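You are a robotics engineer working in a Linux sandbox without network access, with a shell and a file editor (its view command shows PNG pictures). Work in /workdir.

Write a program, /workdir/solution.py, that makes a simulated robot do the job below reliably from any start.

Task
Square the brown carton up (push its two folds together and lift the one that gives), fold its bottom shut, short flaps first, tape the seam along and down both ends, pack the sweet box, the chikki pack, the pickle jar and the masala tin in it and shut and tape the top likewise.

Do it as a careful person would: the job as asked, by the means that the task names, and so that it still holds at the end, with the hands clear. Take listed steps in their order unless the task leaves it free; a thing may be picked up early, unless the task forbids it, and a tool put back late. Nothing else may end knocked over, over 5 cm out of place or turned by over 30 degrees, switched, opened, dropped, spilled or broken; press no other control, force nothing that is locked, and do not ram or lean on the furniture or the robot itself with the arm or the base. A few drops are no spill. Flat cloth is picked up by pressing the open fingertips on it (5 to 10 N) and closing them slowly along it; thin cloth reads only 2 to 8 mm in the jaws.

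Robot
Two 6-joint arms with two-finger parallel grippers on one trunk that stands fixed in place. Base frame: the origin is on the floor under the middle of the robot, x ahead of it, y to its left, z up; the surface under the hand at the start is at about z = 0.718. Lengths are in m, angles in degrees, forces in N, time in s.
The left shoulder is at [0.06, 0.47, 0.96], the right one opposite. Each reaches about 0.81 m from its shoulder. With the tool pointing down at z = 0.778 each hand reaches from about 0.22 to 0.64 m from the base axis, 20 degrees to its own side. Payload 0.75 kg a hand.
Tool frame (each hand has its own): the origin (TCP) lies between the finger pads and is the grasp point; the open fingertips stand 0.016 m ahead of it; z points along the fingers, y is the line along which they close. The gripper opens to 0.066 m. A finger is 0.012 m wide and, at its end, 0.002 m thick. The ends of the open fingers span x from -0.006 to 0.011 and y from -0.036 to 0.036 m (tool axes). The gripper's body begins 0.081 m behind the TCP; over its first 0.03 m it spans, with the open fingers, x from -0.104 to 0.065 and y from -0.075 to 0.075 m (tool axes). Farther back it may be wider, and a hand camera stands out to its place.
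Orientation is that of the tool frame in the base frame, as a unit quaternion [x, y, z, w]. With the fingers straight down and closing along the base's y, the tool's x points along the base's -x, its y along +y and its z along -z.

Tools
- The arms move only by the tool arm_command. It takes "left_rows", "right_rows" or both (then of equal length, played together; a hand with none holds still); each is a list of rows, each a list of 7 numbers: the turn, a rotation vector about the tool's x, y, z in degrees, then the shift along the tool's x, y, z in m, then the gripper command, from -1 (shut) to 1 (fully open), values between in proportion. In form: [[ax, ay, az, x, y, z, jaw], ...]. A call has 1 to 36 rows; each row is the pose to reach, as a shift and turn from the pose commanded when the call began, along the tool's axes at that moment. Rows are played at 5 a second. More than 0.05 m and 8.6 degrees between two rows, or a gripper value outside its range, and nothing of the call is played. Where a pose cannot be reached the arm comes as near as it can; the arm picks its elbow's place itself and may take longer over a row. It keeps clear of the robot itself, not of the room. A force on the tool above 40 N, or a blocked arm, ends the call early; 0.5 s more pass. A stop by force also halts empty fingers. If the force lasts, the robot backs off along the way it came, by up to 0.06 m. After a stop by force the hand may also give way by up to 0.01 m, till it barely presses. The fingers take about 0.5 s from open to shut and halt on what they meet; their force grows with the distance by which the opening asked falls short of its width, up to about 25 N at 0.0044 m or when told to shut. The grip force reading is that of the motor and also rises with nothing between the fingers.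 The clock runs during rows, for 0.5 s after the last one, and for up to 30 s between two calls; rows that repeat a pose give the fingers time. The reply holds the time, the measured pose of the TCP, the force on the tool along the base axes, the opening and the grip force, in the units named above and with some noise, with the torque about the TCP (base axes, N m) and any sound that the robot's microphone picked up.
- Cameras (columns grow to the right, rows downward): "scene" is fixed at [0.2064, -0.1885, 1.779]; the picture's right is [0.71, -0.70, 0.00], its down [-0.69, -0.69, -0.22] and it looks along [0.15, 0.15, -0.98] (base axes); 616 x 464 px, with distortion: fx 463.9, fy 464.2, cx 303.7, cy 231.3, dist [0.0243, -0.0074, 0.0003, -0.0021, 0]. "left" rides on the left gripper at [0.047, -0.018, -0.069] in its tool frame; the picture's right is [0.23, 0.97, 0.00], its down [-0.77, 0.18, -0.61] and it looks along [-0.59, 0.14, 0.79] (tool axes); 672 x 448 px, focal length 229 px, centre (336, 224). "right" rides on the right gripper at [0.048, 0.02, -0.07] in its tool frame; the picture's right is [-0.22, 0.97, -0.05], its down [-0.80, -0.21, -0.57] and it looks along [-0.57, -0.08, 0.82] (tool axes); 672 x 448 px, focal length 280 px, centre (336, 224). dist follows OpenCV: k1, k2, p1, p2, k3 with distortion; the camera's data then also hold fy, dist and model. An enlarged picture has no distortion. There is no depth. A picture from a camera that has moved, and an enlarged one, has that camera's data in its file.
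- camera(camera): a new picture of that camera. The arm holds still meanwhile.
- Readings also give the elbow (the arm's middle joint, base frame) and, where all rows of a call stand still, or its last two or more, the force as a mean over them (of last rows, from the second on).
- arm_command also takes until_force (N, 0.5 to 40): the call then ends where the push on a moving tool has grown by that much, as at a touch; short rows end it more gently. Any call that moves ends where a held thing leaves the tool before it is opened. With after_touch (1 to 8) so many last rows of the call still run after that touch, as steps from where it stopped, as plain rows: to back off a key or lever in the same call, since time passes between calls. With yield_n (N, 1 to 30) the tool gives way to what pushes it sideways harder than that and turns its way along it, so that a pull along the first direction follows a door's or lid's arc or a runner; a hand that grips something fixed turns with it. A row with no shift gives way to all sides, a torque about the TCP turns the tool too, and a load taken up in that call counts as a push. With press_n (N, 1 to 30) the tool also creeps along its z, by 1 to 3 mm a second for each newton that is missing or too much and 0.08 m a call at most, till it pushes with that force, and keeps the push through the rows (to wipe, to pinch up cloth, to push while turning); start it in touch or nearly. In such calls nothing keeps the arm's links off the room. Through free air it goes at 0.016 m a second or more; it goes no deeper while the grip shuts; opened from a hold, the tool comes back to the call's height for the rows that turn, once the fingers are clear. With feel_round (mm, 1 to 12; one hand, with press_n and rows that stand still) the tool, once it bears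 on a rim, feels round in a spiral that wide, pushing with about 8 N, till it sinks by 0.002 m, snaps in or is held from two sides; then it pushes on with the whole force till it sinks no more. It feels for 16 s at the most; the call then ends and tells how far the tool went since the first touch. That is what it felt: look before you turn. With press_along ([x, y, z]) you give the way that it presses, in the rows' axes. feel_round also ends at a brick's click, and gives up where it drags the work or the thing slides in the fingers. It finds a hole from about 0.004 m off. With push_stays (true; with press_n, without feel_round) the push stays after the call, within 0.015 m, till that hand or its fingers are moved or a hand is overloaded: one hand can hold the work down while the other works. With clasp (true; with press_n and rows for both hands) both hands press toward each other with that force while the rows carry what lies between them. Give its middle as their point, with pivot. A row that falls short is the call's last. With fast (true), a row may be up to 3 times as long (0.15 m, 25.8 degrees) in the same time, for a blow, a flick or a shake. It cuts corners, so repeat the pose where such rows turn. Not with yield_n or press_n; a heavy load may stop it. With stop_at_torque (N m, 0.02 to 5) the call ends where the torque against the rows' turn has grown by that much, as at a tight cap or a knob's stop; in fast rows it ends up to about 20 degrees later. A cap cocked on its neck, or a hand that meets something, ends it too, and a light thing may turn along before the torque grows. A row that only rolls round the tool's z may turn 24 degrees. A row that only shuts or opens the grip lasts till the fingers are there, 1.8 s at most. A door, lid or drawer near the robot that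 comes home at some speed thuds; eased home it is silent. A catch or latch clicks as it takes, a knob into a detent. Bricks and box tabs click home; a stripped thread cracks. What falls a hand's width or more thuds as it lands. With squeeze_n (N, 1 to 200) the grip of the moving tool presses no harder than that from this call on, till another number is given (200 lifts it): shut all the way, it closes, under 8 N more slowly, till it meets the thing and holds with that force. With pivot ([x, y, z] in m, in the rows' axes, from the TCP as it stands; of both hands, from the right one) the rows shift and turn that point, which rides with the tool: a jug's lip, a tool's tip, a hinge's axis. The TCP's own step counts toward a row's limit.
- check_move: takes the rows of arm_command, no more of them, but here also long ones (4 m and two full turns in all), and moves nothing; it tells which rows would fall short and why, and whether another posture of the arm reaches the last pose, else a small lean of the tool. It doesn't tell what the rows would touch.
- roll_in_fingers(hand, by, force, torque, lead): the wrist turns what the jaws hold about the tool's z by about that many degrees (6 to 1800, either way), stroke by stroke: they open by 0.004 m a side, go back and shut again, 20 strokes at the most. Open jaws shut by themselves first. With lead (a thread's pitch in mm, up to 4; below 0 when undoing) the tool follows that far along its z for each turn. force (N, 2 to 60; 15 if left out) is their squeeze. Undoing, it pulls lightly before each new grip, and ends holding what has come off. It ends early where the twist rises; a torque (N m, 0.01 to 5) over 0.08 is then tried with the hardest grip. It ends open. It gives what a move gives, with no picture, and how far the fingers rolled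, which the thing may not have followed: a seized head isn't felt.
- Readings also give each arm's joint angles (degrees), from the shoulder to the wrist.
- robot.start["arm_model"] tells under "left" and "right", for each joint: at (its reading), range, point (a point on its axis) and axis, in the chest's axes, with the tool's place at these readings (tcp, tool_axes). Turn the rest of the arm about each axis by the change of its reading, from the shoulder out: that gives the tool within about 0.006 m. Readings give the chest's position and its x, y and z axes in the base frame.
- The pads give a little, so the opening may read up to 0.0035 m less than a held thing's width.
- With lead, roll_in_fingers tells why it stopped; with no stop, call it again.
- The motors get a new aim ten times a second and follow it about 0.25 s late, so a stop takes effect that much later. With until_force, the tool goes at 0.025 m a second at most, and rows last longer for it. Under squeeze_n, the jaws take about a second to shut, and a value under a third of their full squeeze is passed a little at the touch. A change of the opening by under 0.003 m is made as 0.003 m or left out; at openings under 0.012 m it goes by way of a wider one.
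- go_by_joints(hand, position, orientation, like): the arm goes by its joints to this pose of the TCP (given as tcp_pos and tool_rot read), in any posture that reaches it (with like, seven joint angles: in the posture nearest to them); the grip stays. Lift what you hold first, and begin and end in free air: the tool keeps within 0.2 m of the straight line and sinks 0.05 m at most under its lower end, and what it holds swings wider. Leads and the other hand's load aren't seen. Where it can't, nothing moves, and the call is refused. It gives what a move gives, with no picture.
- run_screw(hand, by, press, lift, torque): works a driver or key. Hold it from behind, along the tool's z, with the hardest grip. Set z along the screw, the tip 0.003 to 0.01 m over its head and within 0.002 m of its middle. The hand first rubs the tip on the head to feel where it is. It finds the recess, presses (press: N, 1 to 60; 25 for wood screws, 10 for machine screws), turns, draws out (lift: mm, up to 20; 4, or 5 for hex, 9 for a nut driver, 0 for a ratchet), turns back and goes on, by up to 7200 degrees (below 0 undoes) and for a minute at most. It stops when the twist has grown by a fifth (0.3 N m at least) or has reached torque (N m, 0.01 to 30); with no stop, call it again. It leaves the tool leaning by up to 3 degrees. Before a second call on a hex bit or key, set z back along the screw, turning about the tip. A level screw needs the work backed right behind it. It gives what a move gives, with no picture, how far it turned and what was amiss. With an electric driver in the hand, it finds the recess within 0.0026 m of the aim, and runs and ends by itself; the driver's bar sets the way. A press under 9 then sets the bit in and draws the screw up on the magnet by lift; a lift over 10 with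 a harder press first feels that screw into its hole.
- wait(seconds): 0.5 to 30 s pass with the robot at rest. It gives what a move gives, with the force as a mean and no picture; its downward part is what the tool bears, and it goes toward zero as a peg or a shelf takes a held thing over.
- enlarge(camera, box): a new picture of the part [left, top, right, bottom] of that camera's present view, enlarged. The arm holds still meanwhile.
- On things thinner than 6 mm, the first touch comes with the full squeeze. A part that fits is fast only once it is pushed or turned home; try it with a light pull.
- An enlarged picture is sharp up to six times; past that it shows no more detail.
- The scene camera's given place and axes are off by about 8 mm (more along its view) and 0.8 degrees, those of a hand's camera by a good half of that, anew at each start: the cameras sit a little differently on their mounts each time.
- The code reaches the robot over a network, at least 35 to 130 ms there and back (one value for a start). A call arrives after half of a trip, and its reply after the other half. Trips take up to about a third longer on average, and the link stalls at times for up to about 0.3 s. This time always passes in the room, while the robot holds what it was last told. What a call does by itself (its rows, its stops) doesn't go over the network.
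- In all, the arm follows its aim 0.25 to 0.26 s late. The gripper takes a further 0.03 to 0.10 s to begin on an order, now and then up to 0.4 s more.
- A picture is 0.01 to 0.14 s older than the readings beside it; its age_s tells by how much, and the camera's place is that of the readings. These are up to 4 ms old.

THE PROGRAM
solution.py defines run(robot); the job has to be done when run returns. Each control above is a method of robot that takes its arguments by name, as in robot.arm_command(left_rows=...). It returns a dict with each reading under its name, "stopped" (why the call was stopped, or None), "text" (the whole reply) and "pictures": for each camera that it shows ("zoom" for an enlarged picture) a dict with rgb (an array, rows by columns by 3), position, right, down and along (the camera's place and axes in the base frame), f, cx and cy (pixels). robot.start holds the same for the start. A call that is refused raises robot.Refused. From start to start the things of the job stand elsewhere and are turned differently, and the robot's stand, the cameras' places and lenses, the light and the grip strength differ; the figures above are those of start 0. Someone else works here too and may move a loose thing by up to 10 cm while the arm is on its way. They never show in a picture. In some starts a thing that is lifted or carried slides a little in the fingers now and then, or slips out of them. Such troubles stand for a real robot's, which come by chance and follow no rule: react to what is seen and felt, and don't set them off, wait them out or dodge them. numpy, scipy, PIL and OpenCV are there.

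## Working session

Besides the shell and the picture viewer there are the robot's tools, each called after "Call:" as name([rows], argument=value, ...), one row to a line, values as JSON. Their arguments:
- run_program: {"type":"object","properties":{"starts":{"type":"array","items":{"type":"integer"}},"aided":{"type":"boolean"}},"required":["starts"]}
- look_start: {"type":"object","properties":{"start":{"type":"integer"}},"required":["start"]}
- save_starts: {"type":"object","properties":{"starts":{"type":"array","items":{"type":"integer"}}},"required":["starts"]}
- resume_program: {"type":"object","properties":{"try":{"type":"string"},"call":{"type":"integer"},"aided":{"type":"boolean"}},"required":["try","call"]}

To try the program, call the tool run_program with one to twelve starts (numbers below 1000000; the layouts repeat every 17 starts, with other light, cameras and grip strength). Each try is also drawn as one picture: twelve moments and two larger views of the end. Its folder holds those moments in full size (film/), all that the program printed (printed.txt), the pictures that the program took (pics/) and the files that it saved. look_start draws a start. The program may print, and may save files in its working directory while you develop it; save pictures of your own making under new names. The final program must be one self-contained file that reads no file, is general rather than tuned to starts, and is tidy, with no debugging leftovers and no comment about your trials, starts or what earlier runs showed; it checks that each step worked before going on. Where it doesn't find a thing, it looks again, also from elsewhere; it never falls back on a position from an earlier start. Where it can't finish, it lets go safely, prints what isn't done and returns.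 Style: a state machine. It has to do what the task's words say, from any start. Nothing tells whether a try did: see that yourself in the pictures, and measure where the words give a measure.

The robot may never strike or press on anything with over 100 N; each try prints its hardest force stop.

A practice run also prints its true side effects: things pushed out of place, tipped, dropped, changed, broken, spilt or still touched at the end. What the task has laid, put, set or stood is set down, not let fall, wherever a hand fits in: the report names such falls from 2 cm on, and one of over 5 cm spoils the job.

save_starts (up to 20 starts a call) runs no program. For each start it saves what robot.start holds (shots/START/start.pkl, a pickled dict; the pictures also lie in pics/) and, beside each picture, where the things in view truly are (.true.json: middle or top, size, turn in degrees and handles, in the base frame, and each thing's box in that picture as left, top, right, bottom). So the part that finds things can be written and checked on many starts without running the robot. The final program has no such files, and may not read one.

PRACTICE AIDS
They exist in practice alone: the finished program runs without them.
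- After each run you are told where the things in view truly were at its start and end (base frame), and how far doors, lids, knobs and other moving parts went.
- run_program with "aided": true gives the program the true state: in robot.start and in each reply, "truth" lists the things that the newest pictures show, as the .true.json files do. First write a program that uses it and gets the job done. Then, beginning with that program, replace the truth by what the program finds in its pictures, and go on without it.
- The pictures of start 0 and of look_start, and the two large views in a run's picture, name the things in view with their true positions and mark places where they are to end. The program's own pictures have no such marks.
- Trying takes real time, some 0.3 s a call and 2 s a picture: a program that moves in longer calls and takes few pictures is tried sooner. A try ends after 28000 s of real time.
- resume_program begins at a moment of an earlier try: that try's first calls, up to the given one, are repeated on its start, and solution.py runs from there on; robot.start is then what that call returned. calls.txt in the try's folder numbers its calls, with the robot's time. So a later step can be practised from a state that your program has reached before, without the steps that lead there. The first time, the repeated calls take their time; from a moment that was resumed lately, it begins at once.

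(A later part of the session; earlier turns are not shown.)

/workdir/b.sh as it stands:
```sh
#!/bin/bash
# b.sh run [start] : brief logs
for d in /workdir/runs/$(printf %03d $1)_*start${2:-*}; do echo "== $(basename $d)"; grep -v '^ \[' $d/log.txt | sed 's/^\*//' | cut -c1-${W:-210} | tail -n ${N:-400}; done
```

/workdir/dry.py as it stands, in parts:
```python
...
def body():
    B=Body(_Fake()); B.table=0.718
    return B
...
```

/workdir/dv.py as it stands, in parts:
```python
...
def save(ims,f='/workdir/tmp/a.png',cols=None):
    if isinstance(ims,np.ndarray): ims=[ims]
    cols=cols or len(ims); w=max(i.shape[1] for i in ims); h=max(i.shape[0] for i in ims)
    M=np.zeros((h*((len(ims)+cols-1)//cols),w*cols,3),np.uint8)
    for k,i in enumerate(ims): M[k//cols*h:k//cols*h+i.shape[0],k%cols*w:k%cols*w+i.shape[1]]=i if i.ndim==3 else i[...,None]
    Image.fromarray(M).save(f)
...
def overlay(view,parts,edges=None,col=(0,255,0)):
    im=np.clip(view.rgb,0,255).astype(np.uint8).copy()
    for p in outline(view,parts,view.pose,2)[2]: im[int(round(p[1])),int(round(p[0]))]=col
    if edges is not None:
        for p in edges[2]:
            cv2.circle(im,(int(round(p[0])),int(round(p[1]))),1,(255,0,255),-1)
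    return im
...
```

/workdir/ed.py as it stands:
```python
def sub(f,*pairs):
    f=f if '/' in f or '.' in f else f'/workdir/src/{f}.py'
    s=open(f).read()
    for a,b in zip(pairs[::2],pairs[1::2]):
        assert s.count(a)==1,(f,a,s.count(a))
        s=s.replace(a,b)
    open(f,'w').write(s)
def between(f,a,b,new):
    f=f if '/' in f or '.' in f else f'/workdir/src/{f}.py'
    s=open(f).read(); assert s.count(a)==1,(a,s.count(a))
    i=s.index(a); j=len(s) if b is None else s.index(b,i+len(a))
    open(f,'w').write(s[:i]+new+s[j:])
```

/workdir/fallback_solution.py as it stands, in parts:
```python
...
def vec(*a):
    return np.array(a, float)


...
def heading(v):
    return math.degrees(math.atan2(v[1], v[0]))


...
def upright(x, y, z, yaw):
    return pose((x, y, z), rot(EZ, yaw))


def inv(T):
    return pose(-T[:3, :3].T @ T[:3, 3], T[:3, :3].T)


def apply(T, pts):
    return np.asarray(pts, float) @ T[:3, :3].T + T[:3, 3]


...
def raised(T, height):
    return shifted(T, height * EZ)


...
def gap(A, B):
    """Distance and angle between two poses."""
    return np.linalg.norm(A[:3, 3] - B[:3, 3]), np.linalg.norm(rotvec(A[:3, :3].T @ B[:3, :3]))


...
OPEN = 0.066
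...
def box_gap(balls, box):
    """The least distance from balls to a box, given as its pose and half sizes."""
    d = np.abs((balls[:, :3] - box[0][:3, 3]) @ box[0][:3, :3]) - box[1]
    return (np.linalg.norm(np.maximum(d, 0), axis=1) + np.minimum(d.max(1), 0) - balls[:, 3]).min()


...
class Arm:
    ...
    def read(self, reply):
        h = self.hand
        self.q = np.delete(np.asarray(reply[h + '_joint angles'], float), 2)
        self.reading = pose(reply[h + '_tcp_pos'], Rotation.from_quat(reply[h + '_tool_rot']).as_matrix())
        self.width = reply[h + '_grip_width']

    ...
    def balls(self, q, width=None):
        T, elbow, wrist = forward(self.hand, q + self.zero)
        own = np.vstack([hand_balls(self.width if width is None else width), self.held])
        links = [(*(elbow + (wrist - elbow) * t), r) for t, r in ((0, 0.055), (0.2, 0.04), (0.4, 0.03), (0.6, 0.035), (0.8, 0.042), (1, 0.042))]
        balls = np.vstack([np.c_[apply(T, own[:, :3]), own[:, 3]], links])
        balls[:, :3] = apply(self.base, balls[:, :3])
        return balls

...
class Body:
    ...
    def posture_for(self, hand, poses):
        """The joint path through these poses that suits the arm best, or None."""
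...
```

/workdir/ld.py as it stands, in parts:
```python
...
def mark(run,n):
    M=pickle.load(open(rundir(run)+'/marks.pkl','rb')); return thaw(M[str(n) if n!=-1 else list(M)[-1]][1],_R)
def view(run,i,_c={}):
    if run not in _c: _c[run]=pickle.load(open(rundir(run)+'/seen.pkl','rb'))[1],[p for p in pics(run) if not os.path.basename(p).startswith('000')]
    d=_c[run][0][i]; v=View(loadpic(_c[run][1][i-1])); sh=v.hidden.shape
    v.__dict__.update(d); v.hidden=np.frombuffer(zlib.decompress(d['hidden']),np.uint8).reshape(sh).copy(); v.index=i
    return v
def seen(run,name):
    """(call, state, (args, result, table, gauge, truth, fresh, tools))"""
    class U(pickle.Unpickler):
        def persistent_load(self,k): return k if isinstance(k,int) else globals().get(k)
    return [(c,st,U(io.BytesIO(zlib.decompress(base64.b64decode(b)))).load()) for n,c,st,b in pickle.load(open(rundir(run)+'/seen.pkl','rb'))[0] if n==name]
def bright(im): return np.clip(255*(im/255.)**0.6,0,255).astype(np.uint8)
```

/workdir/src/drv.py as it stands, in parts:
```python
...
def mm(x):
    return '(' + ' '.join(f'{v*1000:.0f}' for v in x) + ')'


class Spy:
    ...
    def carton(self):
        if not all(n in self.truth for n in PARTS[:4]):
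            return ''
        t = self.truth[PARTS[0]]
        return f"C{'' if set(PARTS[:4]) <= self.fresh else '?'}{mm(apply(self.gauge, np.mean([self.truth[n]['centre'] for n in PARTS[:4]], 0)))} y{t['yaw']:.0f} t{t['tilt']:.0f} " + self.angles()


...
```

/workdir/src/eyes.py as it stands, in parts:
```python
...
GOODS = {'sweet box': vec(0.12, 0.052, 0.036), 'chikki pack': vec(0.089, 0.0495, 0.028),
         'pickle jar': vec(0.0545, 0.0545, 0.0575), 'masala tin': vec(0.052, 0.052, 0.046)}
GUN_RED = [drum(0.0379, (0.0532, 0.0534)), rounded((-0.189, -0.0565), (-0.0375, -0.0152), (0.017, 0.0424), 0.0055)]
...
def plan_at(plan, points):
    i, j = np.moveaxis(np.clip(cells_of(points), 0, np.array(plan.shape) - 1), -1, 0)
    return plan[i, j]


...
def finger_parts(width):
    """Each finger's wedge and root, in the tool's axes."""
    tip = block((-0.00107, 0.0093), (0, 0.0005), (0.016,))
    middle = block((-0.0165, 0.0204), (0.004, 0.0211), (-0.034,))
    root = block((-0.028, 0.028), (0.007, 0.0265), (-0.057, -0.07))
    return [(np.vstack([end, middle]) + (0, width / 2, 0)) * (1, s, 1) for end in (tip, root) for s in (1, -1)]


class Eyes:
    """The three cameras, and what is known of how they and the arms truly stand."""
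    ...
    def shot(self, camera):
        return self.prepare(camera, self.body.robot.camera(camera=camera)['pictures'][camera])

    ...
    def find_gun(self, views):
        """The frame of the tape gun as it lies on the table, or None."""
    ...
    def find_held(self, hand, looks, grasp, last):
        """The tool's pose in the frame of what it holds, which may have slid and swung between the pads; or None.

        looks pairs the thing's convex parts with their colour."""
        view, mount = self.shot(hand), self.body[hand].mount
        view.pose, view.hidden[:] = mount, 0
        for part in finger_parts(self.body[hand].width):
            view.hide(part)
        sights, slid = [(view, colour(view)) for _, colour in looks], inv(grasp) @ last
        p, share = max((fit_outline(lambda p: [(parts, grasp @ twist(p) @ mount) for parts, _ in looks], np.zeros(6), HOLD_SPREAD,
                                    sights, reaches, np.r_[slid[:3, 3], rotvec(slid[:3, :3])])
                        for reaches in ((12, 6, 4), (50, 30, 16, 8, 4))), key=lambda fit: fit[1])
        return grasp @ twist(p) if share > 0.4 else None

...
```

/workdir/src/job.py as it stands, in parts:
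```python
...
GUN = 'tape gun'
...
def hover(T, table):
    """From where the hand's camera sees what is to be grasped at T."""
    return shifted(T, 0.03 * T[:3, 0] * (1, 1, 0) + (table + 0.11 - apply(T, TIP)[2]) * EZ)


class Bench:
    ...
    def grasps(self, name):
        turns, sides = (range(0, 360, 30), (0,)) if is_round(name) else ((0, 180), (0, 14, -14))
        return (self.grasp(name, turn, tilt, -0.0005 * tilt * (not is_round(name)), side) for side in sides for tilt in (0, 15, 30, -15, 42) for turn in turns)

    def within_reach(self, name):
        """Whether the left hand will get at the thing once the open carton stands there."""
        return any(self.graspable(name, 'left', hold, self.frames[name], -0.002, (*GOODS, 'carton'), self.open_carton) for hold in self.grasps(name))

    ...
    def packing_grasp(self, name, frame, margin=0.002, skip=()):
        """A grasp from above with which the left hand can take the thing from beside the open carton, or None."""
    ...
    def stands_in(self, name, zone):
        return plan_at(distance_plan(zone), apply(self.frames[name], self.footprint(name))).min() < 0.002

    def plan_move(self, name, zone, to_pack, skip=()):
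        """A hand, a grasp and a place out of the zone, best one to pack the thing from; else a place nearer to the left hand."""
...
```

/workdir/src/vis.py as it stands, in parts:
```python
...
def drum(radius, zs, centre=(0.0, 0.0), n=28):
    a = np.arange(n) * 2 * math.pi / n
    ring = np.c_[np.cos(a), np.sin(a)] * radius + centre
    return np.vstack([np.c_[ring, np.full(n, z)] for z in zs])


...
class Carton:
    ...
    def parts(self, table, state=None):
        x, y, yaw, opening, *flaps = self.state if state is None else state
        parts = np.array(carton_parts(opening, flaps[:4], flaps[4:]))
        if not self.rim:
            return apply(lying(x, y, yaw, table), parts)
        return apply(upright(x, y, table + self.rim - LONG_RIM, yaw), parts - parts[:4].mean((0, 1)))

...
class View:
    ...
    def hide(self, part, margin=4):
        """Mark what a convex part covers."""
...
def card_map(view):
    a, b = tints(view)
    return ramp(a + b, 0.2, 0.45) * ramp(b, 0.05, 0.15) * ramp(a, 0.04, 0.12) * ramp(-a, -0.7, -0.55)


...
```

```bash
cd /workdir && export OMP_NUM_THREADS=1 OPENBLAS_NUM_THREADS=1 && cat > tmp/h5.py <<'E'
exec(open('/workdir/ld.py').read())
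import types
shares=[]; fit=fit_outline
fit_outline=lambda *a,**k:(r:=fit(*a,**k),shares.append(r[1]))[0]
bp=best_place; B=[]
best_place=lambda *a:(r:=bp(*a),B.append(r))[0]
ims=[]
for run in [(69,116),(69,103),(69,106),(69,112),(67,6),(67,1),(67,14)]:
    for c,st,(a,r,table,gauge,truth,fresh,tools) in seen(run,'find_held'):
        if len(a[2])==2 or r is None: continue
        v=view(run,a[0]); h=a[1]
        E=types.SimpleNamespace(shot=lambda h:v,body={h:types.SimpleNamespace(mount=tools[h][1],width=v.arms[h][2])})
        H=Eyes.find_held(E,h,[(a[2],a[3])],a[4],a[4])
        if gap(inv(H),inv(r))[0]>0.003:
            print(run,a[0],shares[-2:],gap(H,a[4]),gap(r,a[4])); v.pose=H@tools[h][1]; v.rgb=bright(v.rgb); ims.append(overlay(v,a[2]))
    for c,st,(a,r,table,gauge,truth,fresh,tools) in seen(run,'spot'):
        if a[0]!=GUN or r is None: continue
        E=types.SimpleNamespace(body=types.SimpleNamespace(table=table)); vs=[view(run,i) for i in a[1]]
        F=Eyes.find_gun(E,vs); print('%.2f/%.2f'%(B[-1][3],shares[-1]),end=' ')
        if F is None or gap(F,r)[0]>0.003:
            print(run,c,st,a[1],B[-1],r[:3,3],heading(r[:3,0]))
            for v in vs[:2]: v.rgb=bright(v.rgb)+v.hidden[...,None]*(0,0,40.); ims.append(overlay(v,[apply(r,p) for p in GUN_RED]))
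save(ims,cols=3)
E
python3 tmp/h5.py
```

```text
0.48/0.38 (69, 116) 50 survey (1, 10, 11, 12, 13, 14, 15, 16, 17) (np.float64(0.42000000000000026), np.float64(-0.6559999999999998), 60.0, 0.48448747396469116) [ 0.435 -0.637  0.722] 57.69018386431318
0.69/0.91 0.58/0.94 0.66/0.92 0.56/0.93 (69, 103) 135 [0.7974683544303798, 0.8407643312101911] (np.float64(0.007013815174395249), np.float64(7.252556801297206)) (np.float64(0.004647030724134986), np.float64(1.0025892191019263))
0.74/0.34 (69, 103) 50 survey (1, 10, 11, 12, 13, 14, 15, 16, 17) (np.float64(0.5560000000000004), np.float64(-0.4439999999999996), 35.0, 0.738884449005127) [ 0.552 -0.432  0.714] 28.92506993591205
0.60/0.99 0.61/0.87 0.63/0.90 0.61/0.87 0.61/0.85 0.62/0.84 0.63/0.85 0.66/0.93 0.63/0.91 0.63/0.88 0.24/0.24 (69, 106) 44 survey (1, 10, 11, 12, 13, 14, 15, 16, 17) (np.float64(0.4360000000000003), np.float64(-0.46799999999999964), 140.0, 0.24024268984794617) [ 0.438 -0.464  0.728] 2.5930927418405325
0.65/1.00 0.60/0.99 0.64/0.99 0.65/0.94 0.61/0.91 0.65/0.91 0.62/0.93 0.66/0.99 0.60/0.99 0.63/0.99 0.59/0.24 (69, 112) 51 survey (1, 10, 11, 12, 13, 14, 15, 16, 17) (np.float64(0.4720000000000003), np.float64(-0.47599999999999965), -15.0, 0.5915517807006836) [ 0.453 -0.464  0.726] -14.524475600232357
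0.67/0.99 0.67/1.00 0.69/0.99 0.00/0.00 (67, 6) 48 survey (1, 10, 11, 12, 13, 14, 15, 16, 17) (np.float64(0.8760000000000007), np.float64(0.6760000000000014), 130.0, 2.1168806542785099e-16) [ 0.318 -0.633  0.715] 66.60055336620634
0.68/0.90 0.66/0.92 0.48/0.26 (67, 1) 49 survey (1, 10, 11, 12, 13, 14, 15, 16, 17) (np.float64(0.5680000000000004), np.float64(-0.4439999999999996), 45.0, 0.48382753133773804) [ 0.553 -0.433  0.715] 28.773573099221988
0.72/0.99 0.73/0.98 0.43/0.36 (67, 14) 46 survey (1, 10, 11, 12, 13, 14, 15, 16, 17) (np.float64(0.40800000000000025), np.float64(-0.6559999999999998), 65.0, 0.425045371055603) [ 0.434 -0.639  0.721] 60.14065915199201
```

View /workdir/tmp/a.png

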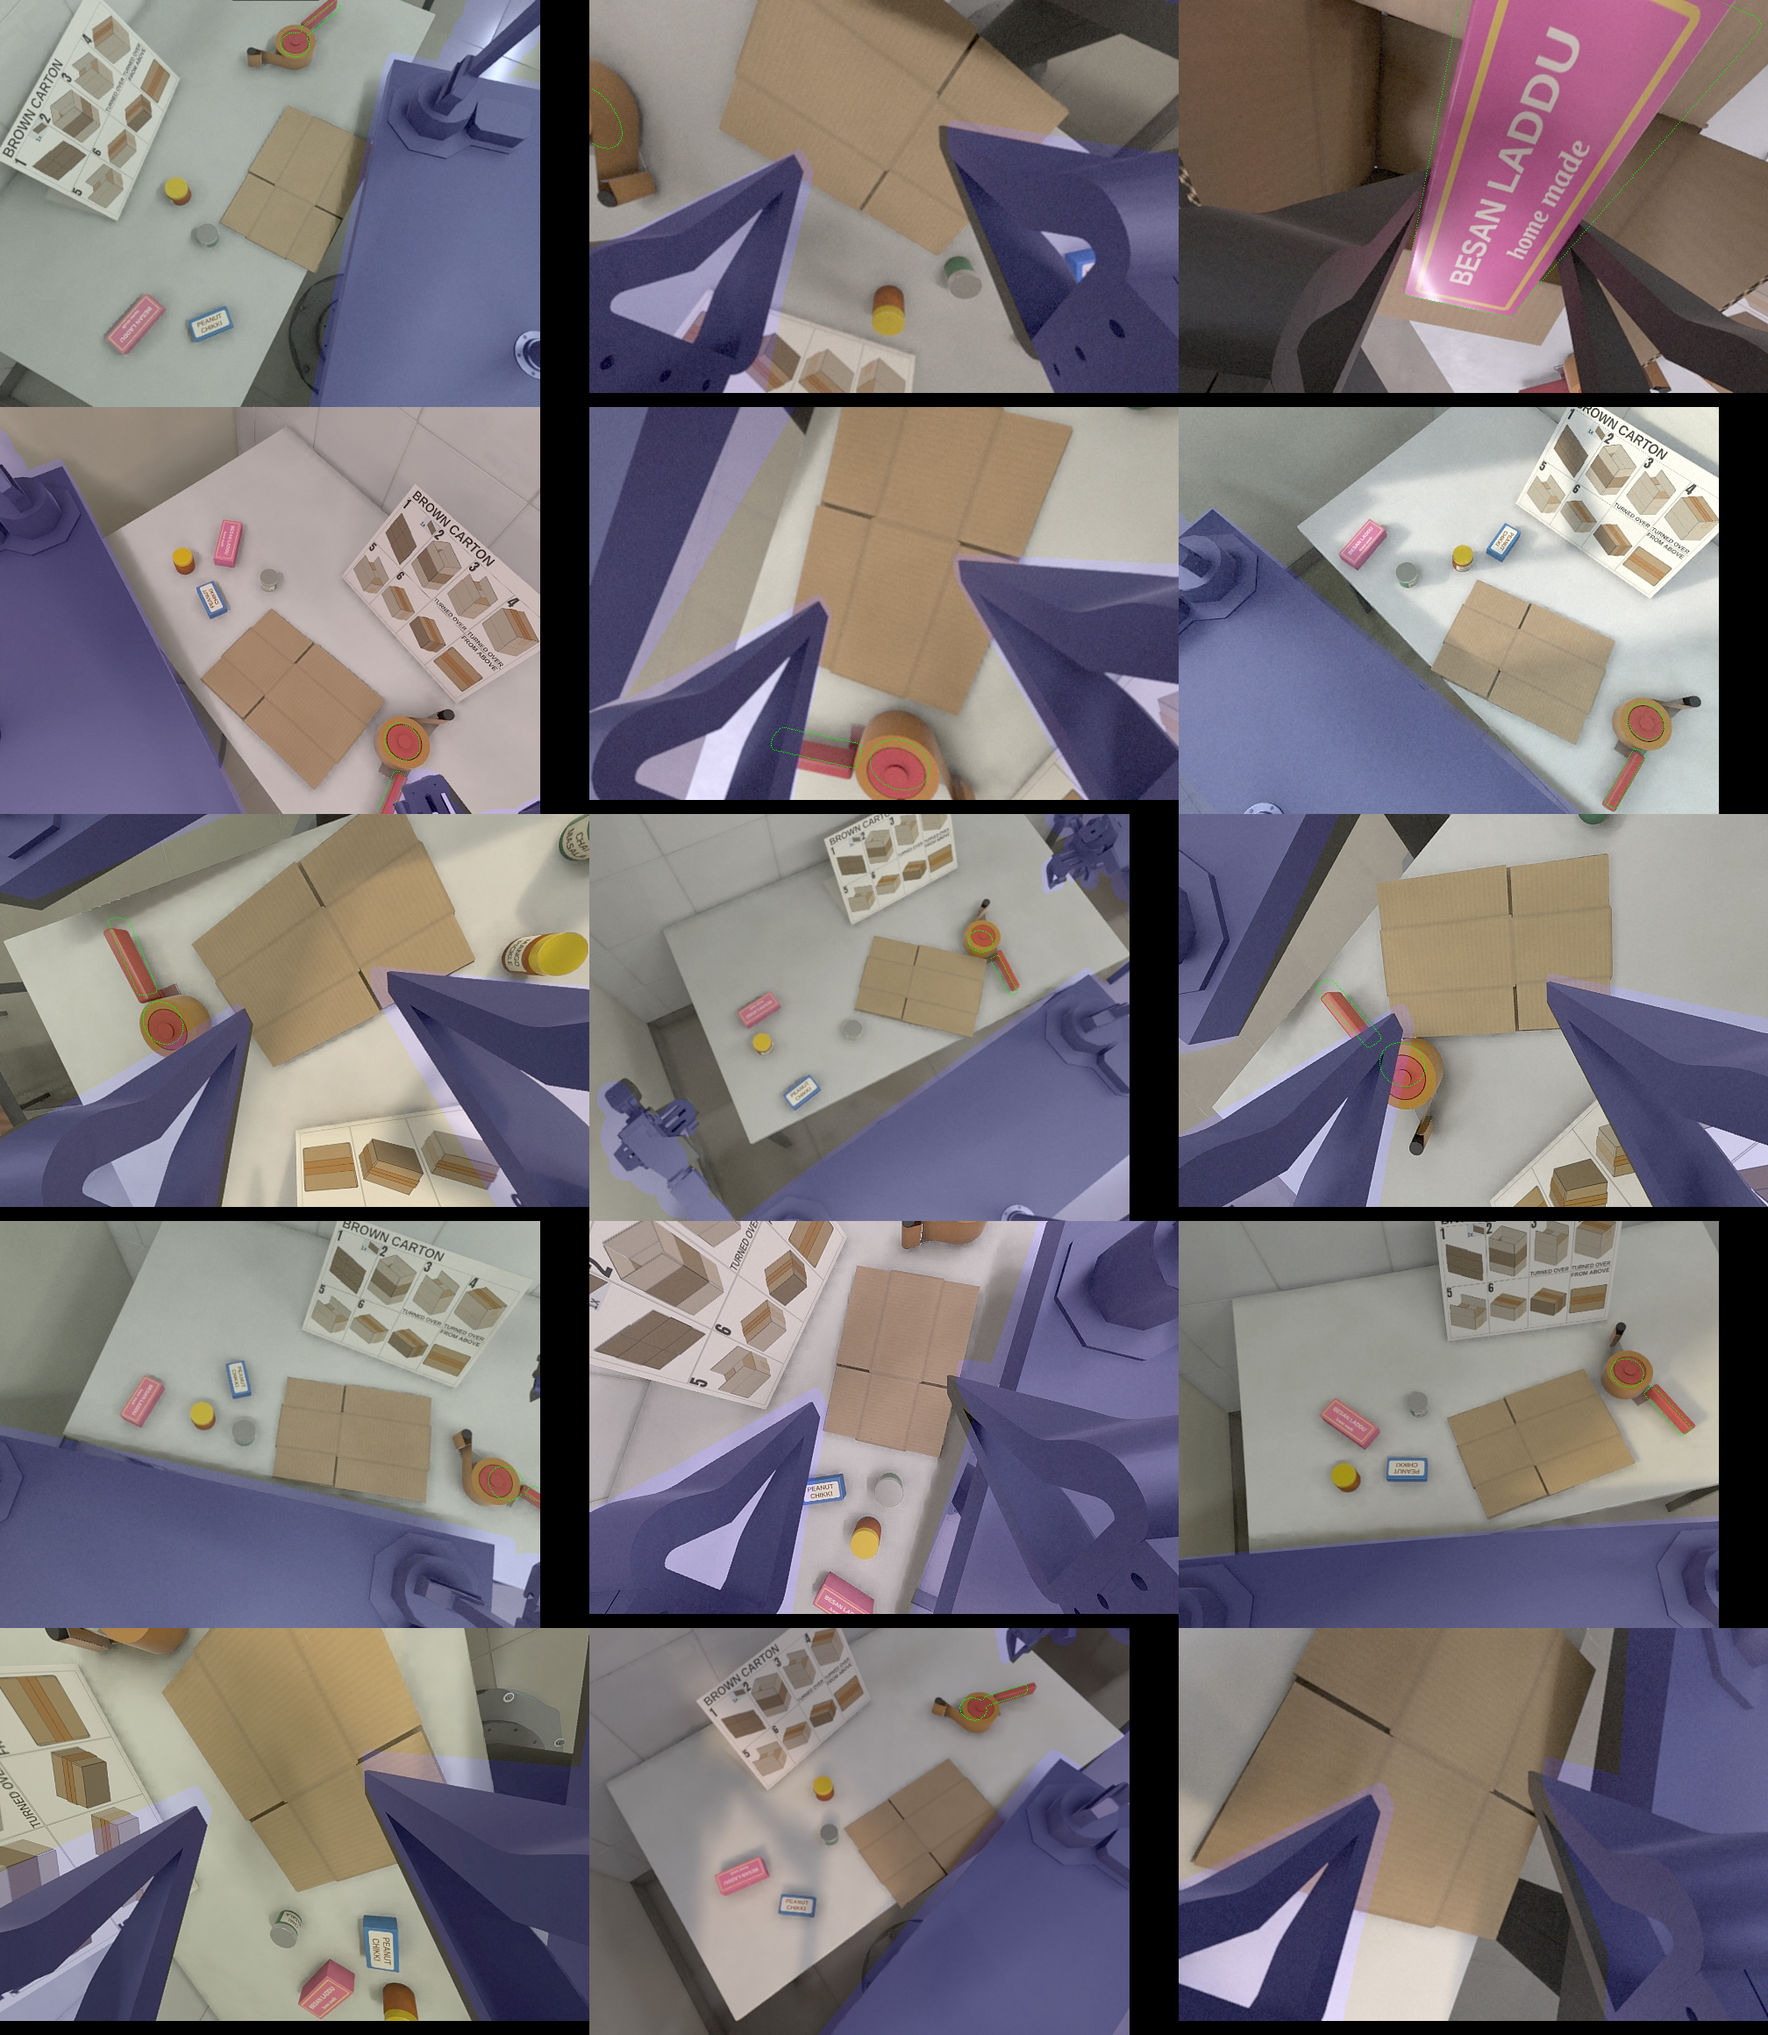

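```bash
cd /workdir && export OMP_NUM_THREADS=1 OPENBLAS_NUM_THREADS=1 && cat > tmp/e.py <<'E'
exec(open('/workdir/ed.py').read())
sub('eyes','''        view, mount = self.shot(hand), self.body[hand].mount
        view.pose, view.hidden[:] = mount, 0
        for part in finger_parts(self.body[hand].width):
            view.hide(part)
''','''        view, mount = self.shot(hand), self.body[hand].mount
        view.hidden[:] = 0
        for part in finger_parts(self.body[hand].width):
            view.hide(apply(view.pose @ inv(mount), part))
''')
E
python3 tmp/e.py; cat > tmp/c1.py <<'E'
exec(open('/workdir/ld.py').read())
run=(69,112); ims=[]
for c,st,(a,r,table,gauge,truth,fresh,tools) in seen(run,'find_carton'):
    if a[0][0]==80:
        r.state[6]=0
        for i in a[0]:
            v=view(run,i); m=card_map(v); v.rgb=bright(v.rgb)+v.hidden[...,None]*(0,0,40.)
            ims.append(np.vstack([cv2.resize(x,(450,310),interpolation=cv2.INTER_AREA) for x in (cv2.dilate(overlay(v,r.parts(table)),np.ones((2,2))),np.dstack([m*255]*3).astype(np.uint8))]))
save(ims,cols=3)
E
python3 tmp/c1.py
```

```text
(no output)
```

View /workdir/tmp/a.png

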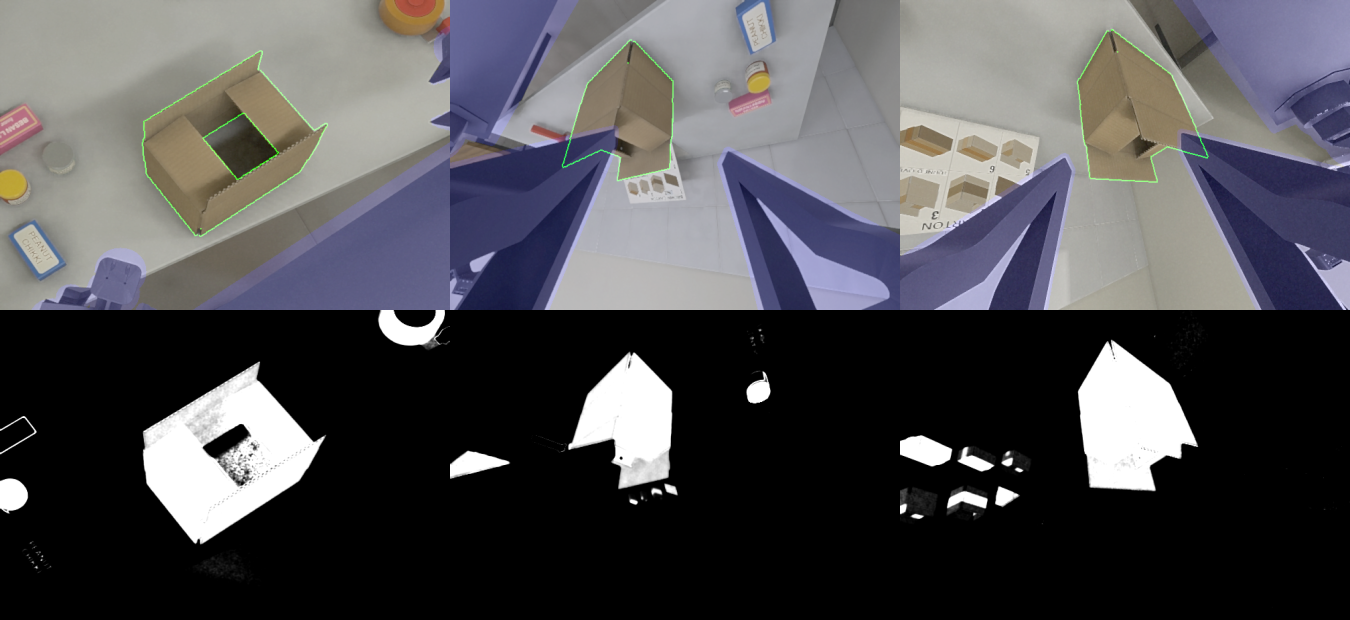

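```bash
cd /workdir && export OMP_NUM_THREADS=1 OPENBLAS_NUM_THREADS=1 && ./b.sh 69 116 | sed -n '1,32p;/#28/,$p' | cut -c1-170; cat sim.py
```

```text
== 069_start116
[0] #0 survey t=0
[49]   cal share 0.96
[49]   gauge (-0 3 2) 0.4
[50] #1 clear_table t=100
[50]   reach chikki pack left (433 115) tilt 0
[62]   held p21 chikki pack s0.89 (0 -0 -2) [-0.6  0.7  0.2] err (4 -2 1) (4 -2 -1)
[69] #2 clear_table t=142
[69]   reach pickle jar right (602 -160) tilt 15
[81]   held p25 pickle jar s1.00 (1 0 5) [0.1 0.7 0. ] err (-1 1 -5) (-1 0 0)
[90] #3 clear_table t=178
[90]   reach pickle jar left (349 93) tilt 15
[102]   held p29 pickle jar s0.97 (-1 -0 -0) [-0.   0.5 -0. ] err (4 -3 0) (3 -3 -0)
[108] #4 clear_table t=210
[108]   reach masala tin left (498 -74) tilt 42
[132] #5 clear_table t=247
[132] #6 slide_flat t=247
[137]   see4 p34 (337 -192) [-103    2] s0.95 err(-1 -0 -0) max3 | 
[148]   see4 p38 (426 -71) [-90   3] s0.96 err(-1 1 0) max2 | 
[148] #7 clear_table t=277
[148] #8 slide_flat t=277
[151]   see4 p41 (426 -71) [-90   3] s0.97 err(-1 1 0) max2 | 
[151] #9 calibrate t=277
[187]   cal share 0.97
[187]   gauge (-0 3 2) 0.2
[187] #10 square t=356
[192]   see4 p57 (428 -73) [-89   2] s0.99 err(-0 -0 -1) max1 | 
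[222]   see4 p61 (432 -67) [-90  34] s0.75 err(-0 0 -3) max4 | LW=33
[233] #11 square t=429
[238]   see4 p64 (432 -64) [-89  81] s0.95 err(1 -1 -0) max2 | LW=81
[238] #12 stand_up t=435
[247] #13 fold_bottom_shorts t=454
[662] #28 pack t=1073
[665]   see8 p153 (385 30) [-20  88 -79   1 -76  11] s0.86 err(1 -1 0) max9 | BBF=90 BTF=-79 FBF=90? FTF=-76 LBF=91? LW=88? RBF=92
[665]   in p153 sweet box (152 189) true ('(151 189 -95)', 0)
[667]   reach pickle jar left (660 262) tilt 15
[679]   held p159 pickle jar s0.97 (1 -0 3) [ 0.2  0.8 -0. ] err (0 1 -4) (1 0 -0)
[684] #29 pack t=1108
[688]   see8 p160 (385 30) [-20  88 -80   1 -76  12] s0.89 err(1 -1 0) max9 | BBF=90 BTF=-79 FBF=90? FTF=-76 LBF=91? LW=88? RBF=92
[688]   in p160 sweet box (151 189) true ('(151 190 -95)', 0)
[690] !! pack: there is no way to move the sweet box aside ['pack:1993', 'move_aside:1382']
[692] #30 pack t=1120
[697]   see8 p164 (385 30) [-20  88 -79   1 -76  11] s0.87 err(1 -1 0) max9 | BBF=90 BTF=-79 FBF=90? FTF=-76 LBF=91? LW=88? RBF=92
[697]   in p164 sweet box (151 189) true ('(151 189 -95)', 0)
[699] !! pack: there is no way to move the sweet box aside ['pack:1993', 'move_aside:1382']
[701] #31 pack t=1133
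[706]   see8 p168 (385 30) [-20  88 -79   1 -76  11] s0.90 err(1 -1 0) max9 | BBF=90 BTF=-79 FBF=90? FTF=-76 LBF=91? LW=88? RBF=92
[706]   in p168 sweet box (152 189) true ('(151 190 -95)', 0)
[708] !! pack: there is no way to move the sweet box aside ['pack:1993', 'move_aside:1382']
[710] #32 pack t=1146
[710] undone 7
"""kinematic dry run of the job on the 17 layouts, with stubbed perception"""
import sys,pickle,time,traceback,io,contextlib
for _p in ('kin','vis','arms','eyes','job'): exec(compile(open(f'/workdir/src/{_p}.py').read(),f'/workdir/src/{_p}.py','exec'))
np.set_printoptions(precision=3,suppress=True,linewidth=200); cv2.setNumThreads(1)
LAY=pickle.load(open('/workdir/tmp/layouts.pkl','rb'))
class Refused(Exception): pass
class Fake:
    Refused=Refused
    def __init__(s,n): s.start=pickle.load(open(f'/workdir/shots/{LAY[n]["start"]}/start.pkl','rb'))
def reach(hand,T): return round(float(np.linalg.norm(T[:3,3]-T[:3,2]*0.2-shoulder(hand))),3)
BAD=[]; _f=Arm.follow
def _follow(s,poses,q):
    r=_f(s,poses,q)
    if r is None:
        k=next(k for k in range(len(poses)) if _f(s,poses[:k+1],q) is None); p=_f(s,poses[:k],q)
        BAD[:]=[(k,len(poses),(p[-1] if p else q).round().tolist())]
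    return r
def simulate(n,seed=None,first=None,hook=None,lay=None,noise=1.0,last=None):
    Arm.follow=_f; L=lay or LAY[n]; rng=np.random.default_rng(seed); k=0 if seed is None else noise
    J=Job(Fake(n)); B,E,N=J.body,J.eyes,J.bench; out=[]; cur=['']; T=[0]; tight={}
    B.table=L['flat'][3]+k*rng.uniform(-0.003,0.003); E.inside=L['inside']; B.things={'leaflet':[L['leaflet']]}
    for h in HANDS:
        B[h].calibrate(rng.normal(0,1,18)*ARM_SPREAD*(k>0)); B[h].goal=B[h].q=REST; B[h].sure=True; B[h].reading=forward(h,REST)[0]
    J.expect(Carton(L['flat'][:3],2.1))
    for g,(F,half) in L['goods'].items(): N.halves[g]=half; N.note(g,F)
    N.note(GUN,L['G']); target=[None]
    def play(paths,**o):
        T[0]+=len(next(iter(paths.values())))*0.2+0.6; B.sounds+='rip snap '
        for i in range(len(next(iter(paths.values())))):
            for h,p in paths.items(): B[h].goal=p[i]
            for h,p in paths.items():
                q=p[i]; balls=B[h].balls(q); t=tight.setdefault((cur[0],h),[999]*6); o_=B[HANDS[h=='left']]
                t[:]=np.minimum(t,[round(slack(q))+0.1*(1+np.minimum(q-JOINT_LO,JOINT_HI-q).argmin()),q[2],abs(q[4]) if not trav[0] else 99,1000*box_gap(balls,PLATFORM),1000*box_gap(balls,L['leaflet']),1000*ball_gap(balls,o_.balls(o_.goal))])
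                if hook: hook(J,cur[0],h,balls,trav[0])
        for h,p in paths.items():
            a=B[h]; a.q=p[-1]; a.reading=forward(h,a.q)[0]
            a.width=(a.jaw+1)/2*OPEN or (0.021 if target[0]==GUN else 2*N.halves[target[0]][1] if target[0] else 0.006)
    trav=[0]; tr=B.travel
    def travel(*a,**kw):
        trav[0]=1
        try: return tr(*a,**kw)
        except Trouble:
            if a[1].ndim==2: out.append('  '+' '.join(str(reach(a[0],P)) for P in [a[1],*(a[2] if len(a)>2 else [])]))
            raise
        finally: trav[0]=0
    B.by_joints=lambda h,q:play({h:[q]}); B.travel=travel; B.play=play; B.rest=lambda t=0:None
    E.shot=lambda c:None; E.zoom=lambda *a:None; E.find_held=lambda h,p,c,hold:hold@twist(k*rng.normal(0,1,6)*(0.001,0,0.001,0.3,1,0.3)*(cur[0]!='tape' or rng.random()<0.3))
    def fc(views,c,free):
        if free>3 and not hasattr(c,'seen') or free>3 and np.abs(c.seen-c.place).max()>1e-6:
            c.state=c.state.copy(); c.state[:3]+=k*rng.uniform(-1,1,3)*(0.008,0.008,3); c.seen=c.place.copy()
    E.find_carton=fc; E.calibrate=lambda v,f:f; J.look_round=lambda c:{'left':[],'right':[]}
    N.spot=lambda name,*v:True
    J.is_packed=lambda name,v:np.linalg.norm(N.frames[name][:2,3]-J.carton.place[:2])<0.07
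    def tc(v,K,pl):
        if len(pl)==3:
            h=HANDS[pl[0][0]>0]; c=abs(K[:3,0]@unit((B[h].aim@B[h].mount)[:3,3]-apply(K,pl[1])))
            if c<0.3: out.append(f'view{h}{c:.2f}')
        return [1]
    globals()['tape_contrast']=tc
    rf=N.reach_for
    def reach_for(name,hand,hold,*a):
        target[0]=name
        if cur[0] not in('take_gun','pack') : out.append(f'{name[0]}{hand[0].upper()}{90-math.degrees(math.asin(-hold[2,2])):.0f}')
        return rf(name,hand,hold,*a)
    N.reach_for=reach_for
    state=J.clear_table
    if first: state=first(J)
    while state and state.__name__!=last:
        cur[0]=state.__name__+('2' if state.__name__ in('tape','fold_longs') and J.carton.rim==ON_BOTTOM else ''); t0=time.time()
        if not N.load: target[0]=None
        Arm.follow=_f if cur[0] in('clear_table','slide_flat') else _follow
        J.visits[state.__name__]+=1
        if J.visits[state.__name__]>12: out.append('LOOP '+cur[0]); break
        try: state=state()
        except Trouble as e:
            out.append(str(BAD[-1:])); out.append(f'TROUBLE {cur[0]}: {e} '+str([f.lineno for f in traceback.extract_tb(e.__traceback__) if 'job' in f.filename])); break
        if time.time()-t0>8: out.append(f'[{cur[0]} {time.time()-t0:.0f}s]')
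    return J,out,tight,T[0]
def one(a):
    J,out,tight,T=simulate(*a); return f'{a} {T:.0f}s drags {J.visits["slide_flat"]-1} pack {J.visits["pack"]} '+' '.join(out),tight
if __name__=='__main__':
    from multiprocessing import Pool
    ns=eval(sys.argv[1]); seed=int(sys.argv[2]) if len(sys.argv)>2 else None; W={}
    for s,t in Pool(2).imap(one,[(n,None if seed is None else seed+n) for n in ns]):
        print(s,flush=True)
        for k,v in t.items(): W[k]=np.minimum(W.get(k,v),v)
    print('slack elbow |q5| platform leaflet arm')
    for k,v in W.items():
        if (v<(6,28,8,8,10,5)).any(): print(k,v.round(1))
```

```bash
cd /workdir && export OMP_NUM_THREADS=1 OPENBLAS_NUM_THREADS=1 && cat > tmp/p1.py <<'E'
exec(open('/workdir/ld.py').read())
for n in (25,29):
    J=mark((69,116),n)[0]; N,B=J.bench,J.body; name='sweet box'
    print(n,{k:(mm(F[:2,3]),round(heading(F[:3,0]))) for k,F in N.frames.items()},N.within_reach(name),N.packing_grasp(name,N.frames[name]) is not None)
    for (side,tilt,turn),hold in zip(itertools.product((0,14,-14),(0,15,30,-15,42),(0,180)),N.grasps(name)):
        T=N.frames[name]@hold; path=B.posture_for('left',[hover(T,B.table),raised(T,0.05),T])
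        if path:
            g=lambda boxes:round(1000*min(box_gap(B['left'].balls(q,OPEN),b) for q in path for b in boxes))
            print(' ',side,tilt,turn,'slack',round(min(map(slack,path))),'elbow',round(min(q[2] for q in path)),'open',g(N.open_carton),{k[:6]:g(v) for k,v in B.things.items() if k!=name and g(v)<15})
E
python3 tmp/p1.py
```

```text
25 {'sweet box': ('(593 157)', 66), 'chikki pack': ('(551 274)', -150), 'pickle jar': ('(660 264)', 66), 'masala tin': ('(357 227)', 12), 'tape gun': ('(433 -639)', 63)} True False
  14 0 180 slack 11 elbow 51 open -5 {}
  14 15 180 slack 11 elbow 50 open 10 {}
  14 30 180 slack 6 elbow 44 open 32 {'pickle': 0}
  14 -15 180 slack 6 elbow 45 open -23 {}
  -14 0 0 slack 10 elbow 46 open 1 {}
  -14 15 0 slack 6 elbow 34 open -14 {}
  -14 -15 0 slack 10 elbow 51 open 14 {}
29 {'sweet box': ('(593 155)', 66), 'chikki pack': ('(551 272)', -150), 'pickle jar': ('(444 236)', 54), 'masala tin': ('(362 227)', 12), 'tape gun': ('(433 -639)', 63)} True False
  14 0 180 slack 10 elbow 50 open -6 {'carton': -6}
  14 15 180 slack 10 elbow 50 open 11 {'carton': 11}
  14 30 180 slack 6 elbow 44 open 32 {}
  14 -15 180 slack 5 elbow 43 open -20 {'carton': -20}
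  -14 0 0 slack 10 elbow 45 open 1 {'carton': 1}
  -14 15 0 slack 5 elbow 32 open -14 {'carton': -14}
  -14 -15 0 slack 10 elbow 50 open 15 {}
```

```bash
cd /workdir && export OMP_NUM_THREADS=1 OPENBLAS_NUM_THREADS=1 && cat > tmp/p1.py <<'E'
exec(open('/workdir/ld.py').read())
J=mark((69,116),29)[0]; N,B=J.bench,J.body; name='sweet box'; zone=list(J.carton.parts(B.table))
print(B['left'].zero)
sh=lambda p:p and (p[0],mm(p[2][:2,3]),round(heading(p[2][:3,0])))
t0=time.time(); print(sh(N.plan_move(name,zone,True)),time.time()-t0); a=N.plan_move(name,zone,True,GOODS); print(sh(a),sh(N.plan_move(name,zone,False)))
needed=[drum(0.11, (0,), N.frames[name][:2, 3]), drum(0.07, (0,), a[2][:2, 3])]
for o in list(GOODS)[1:]: print(o,N.stands_in(o,needed),sh(N.plan_move(name,zone,True,(o,))),sh(N.plan_move(o,zone+needed,False)))
for x in np.arange(0.24,0.7,0.03):
    print('%.2f'%x,' '.join((lambda n:'%2d'%n if n else ' .')(sum(N.packing_grasp(name,upright(x,y,B.table+0.018,w),0.002,GOODS) is not None for w in range(0,180,30))) if plan_at(J.eyes.inside,vec(x,y))>0.03 else '  ' for y in np.arange(0.1,0.56,0.03)))
E
python3 tmp/p1.py
```

```text
[ 0.264 -0.079 -0.189 -1.864 -0.064 -2.982]
None 0.5463685989379883
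('left', '(564 224)', 120) ('left', '(600 152)', 90)
chikki pack True ('left', '(564 236)', 60) None
pickle jar False None ('left', '(444 248)', 56)
masala tin False None ('left', '(660 284)', 33)
0.24                                                
0.27                                                
0.30                                                
0.33  .                                             
0.36  .  .  .  .  .                                 
0.39  .  .  .  .  .                                 
0.42  .  .  .  .  .  4                              
0.45  .  .  .  .  .  5                              
0.48  .  .  .  .  4  6                              
0.51  .  .  .  .  4  6  6                           
0.54  .  .  .  1  5  6  6                           
0.57  .  .  .  2  6  6  6                           
0.60  .  .  .  .  .  2  6                           
0.63  .  .  .  .  .  .  .                           
0.66  .  .  .  .  .  .  .                           
0.69  .  .  .  .  .  .  .                           
```

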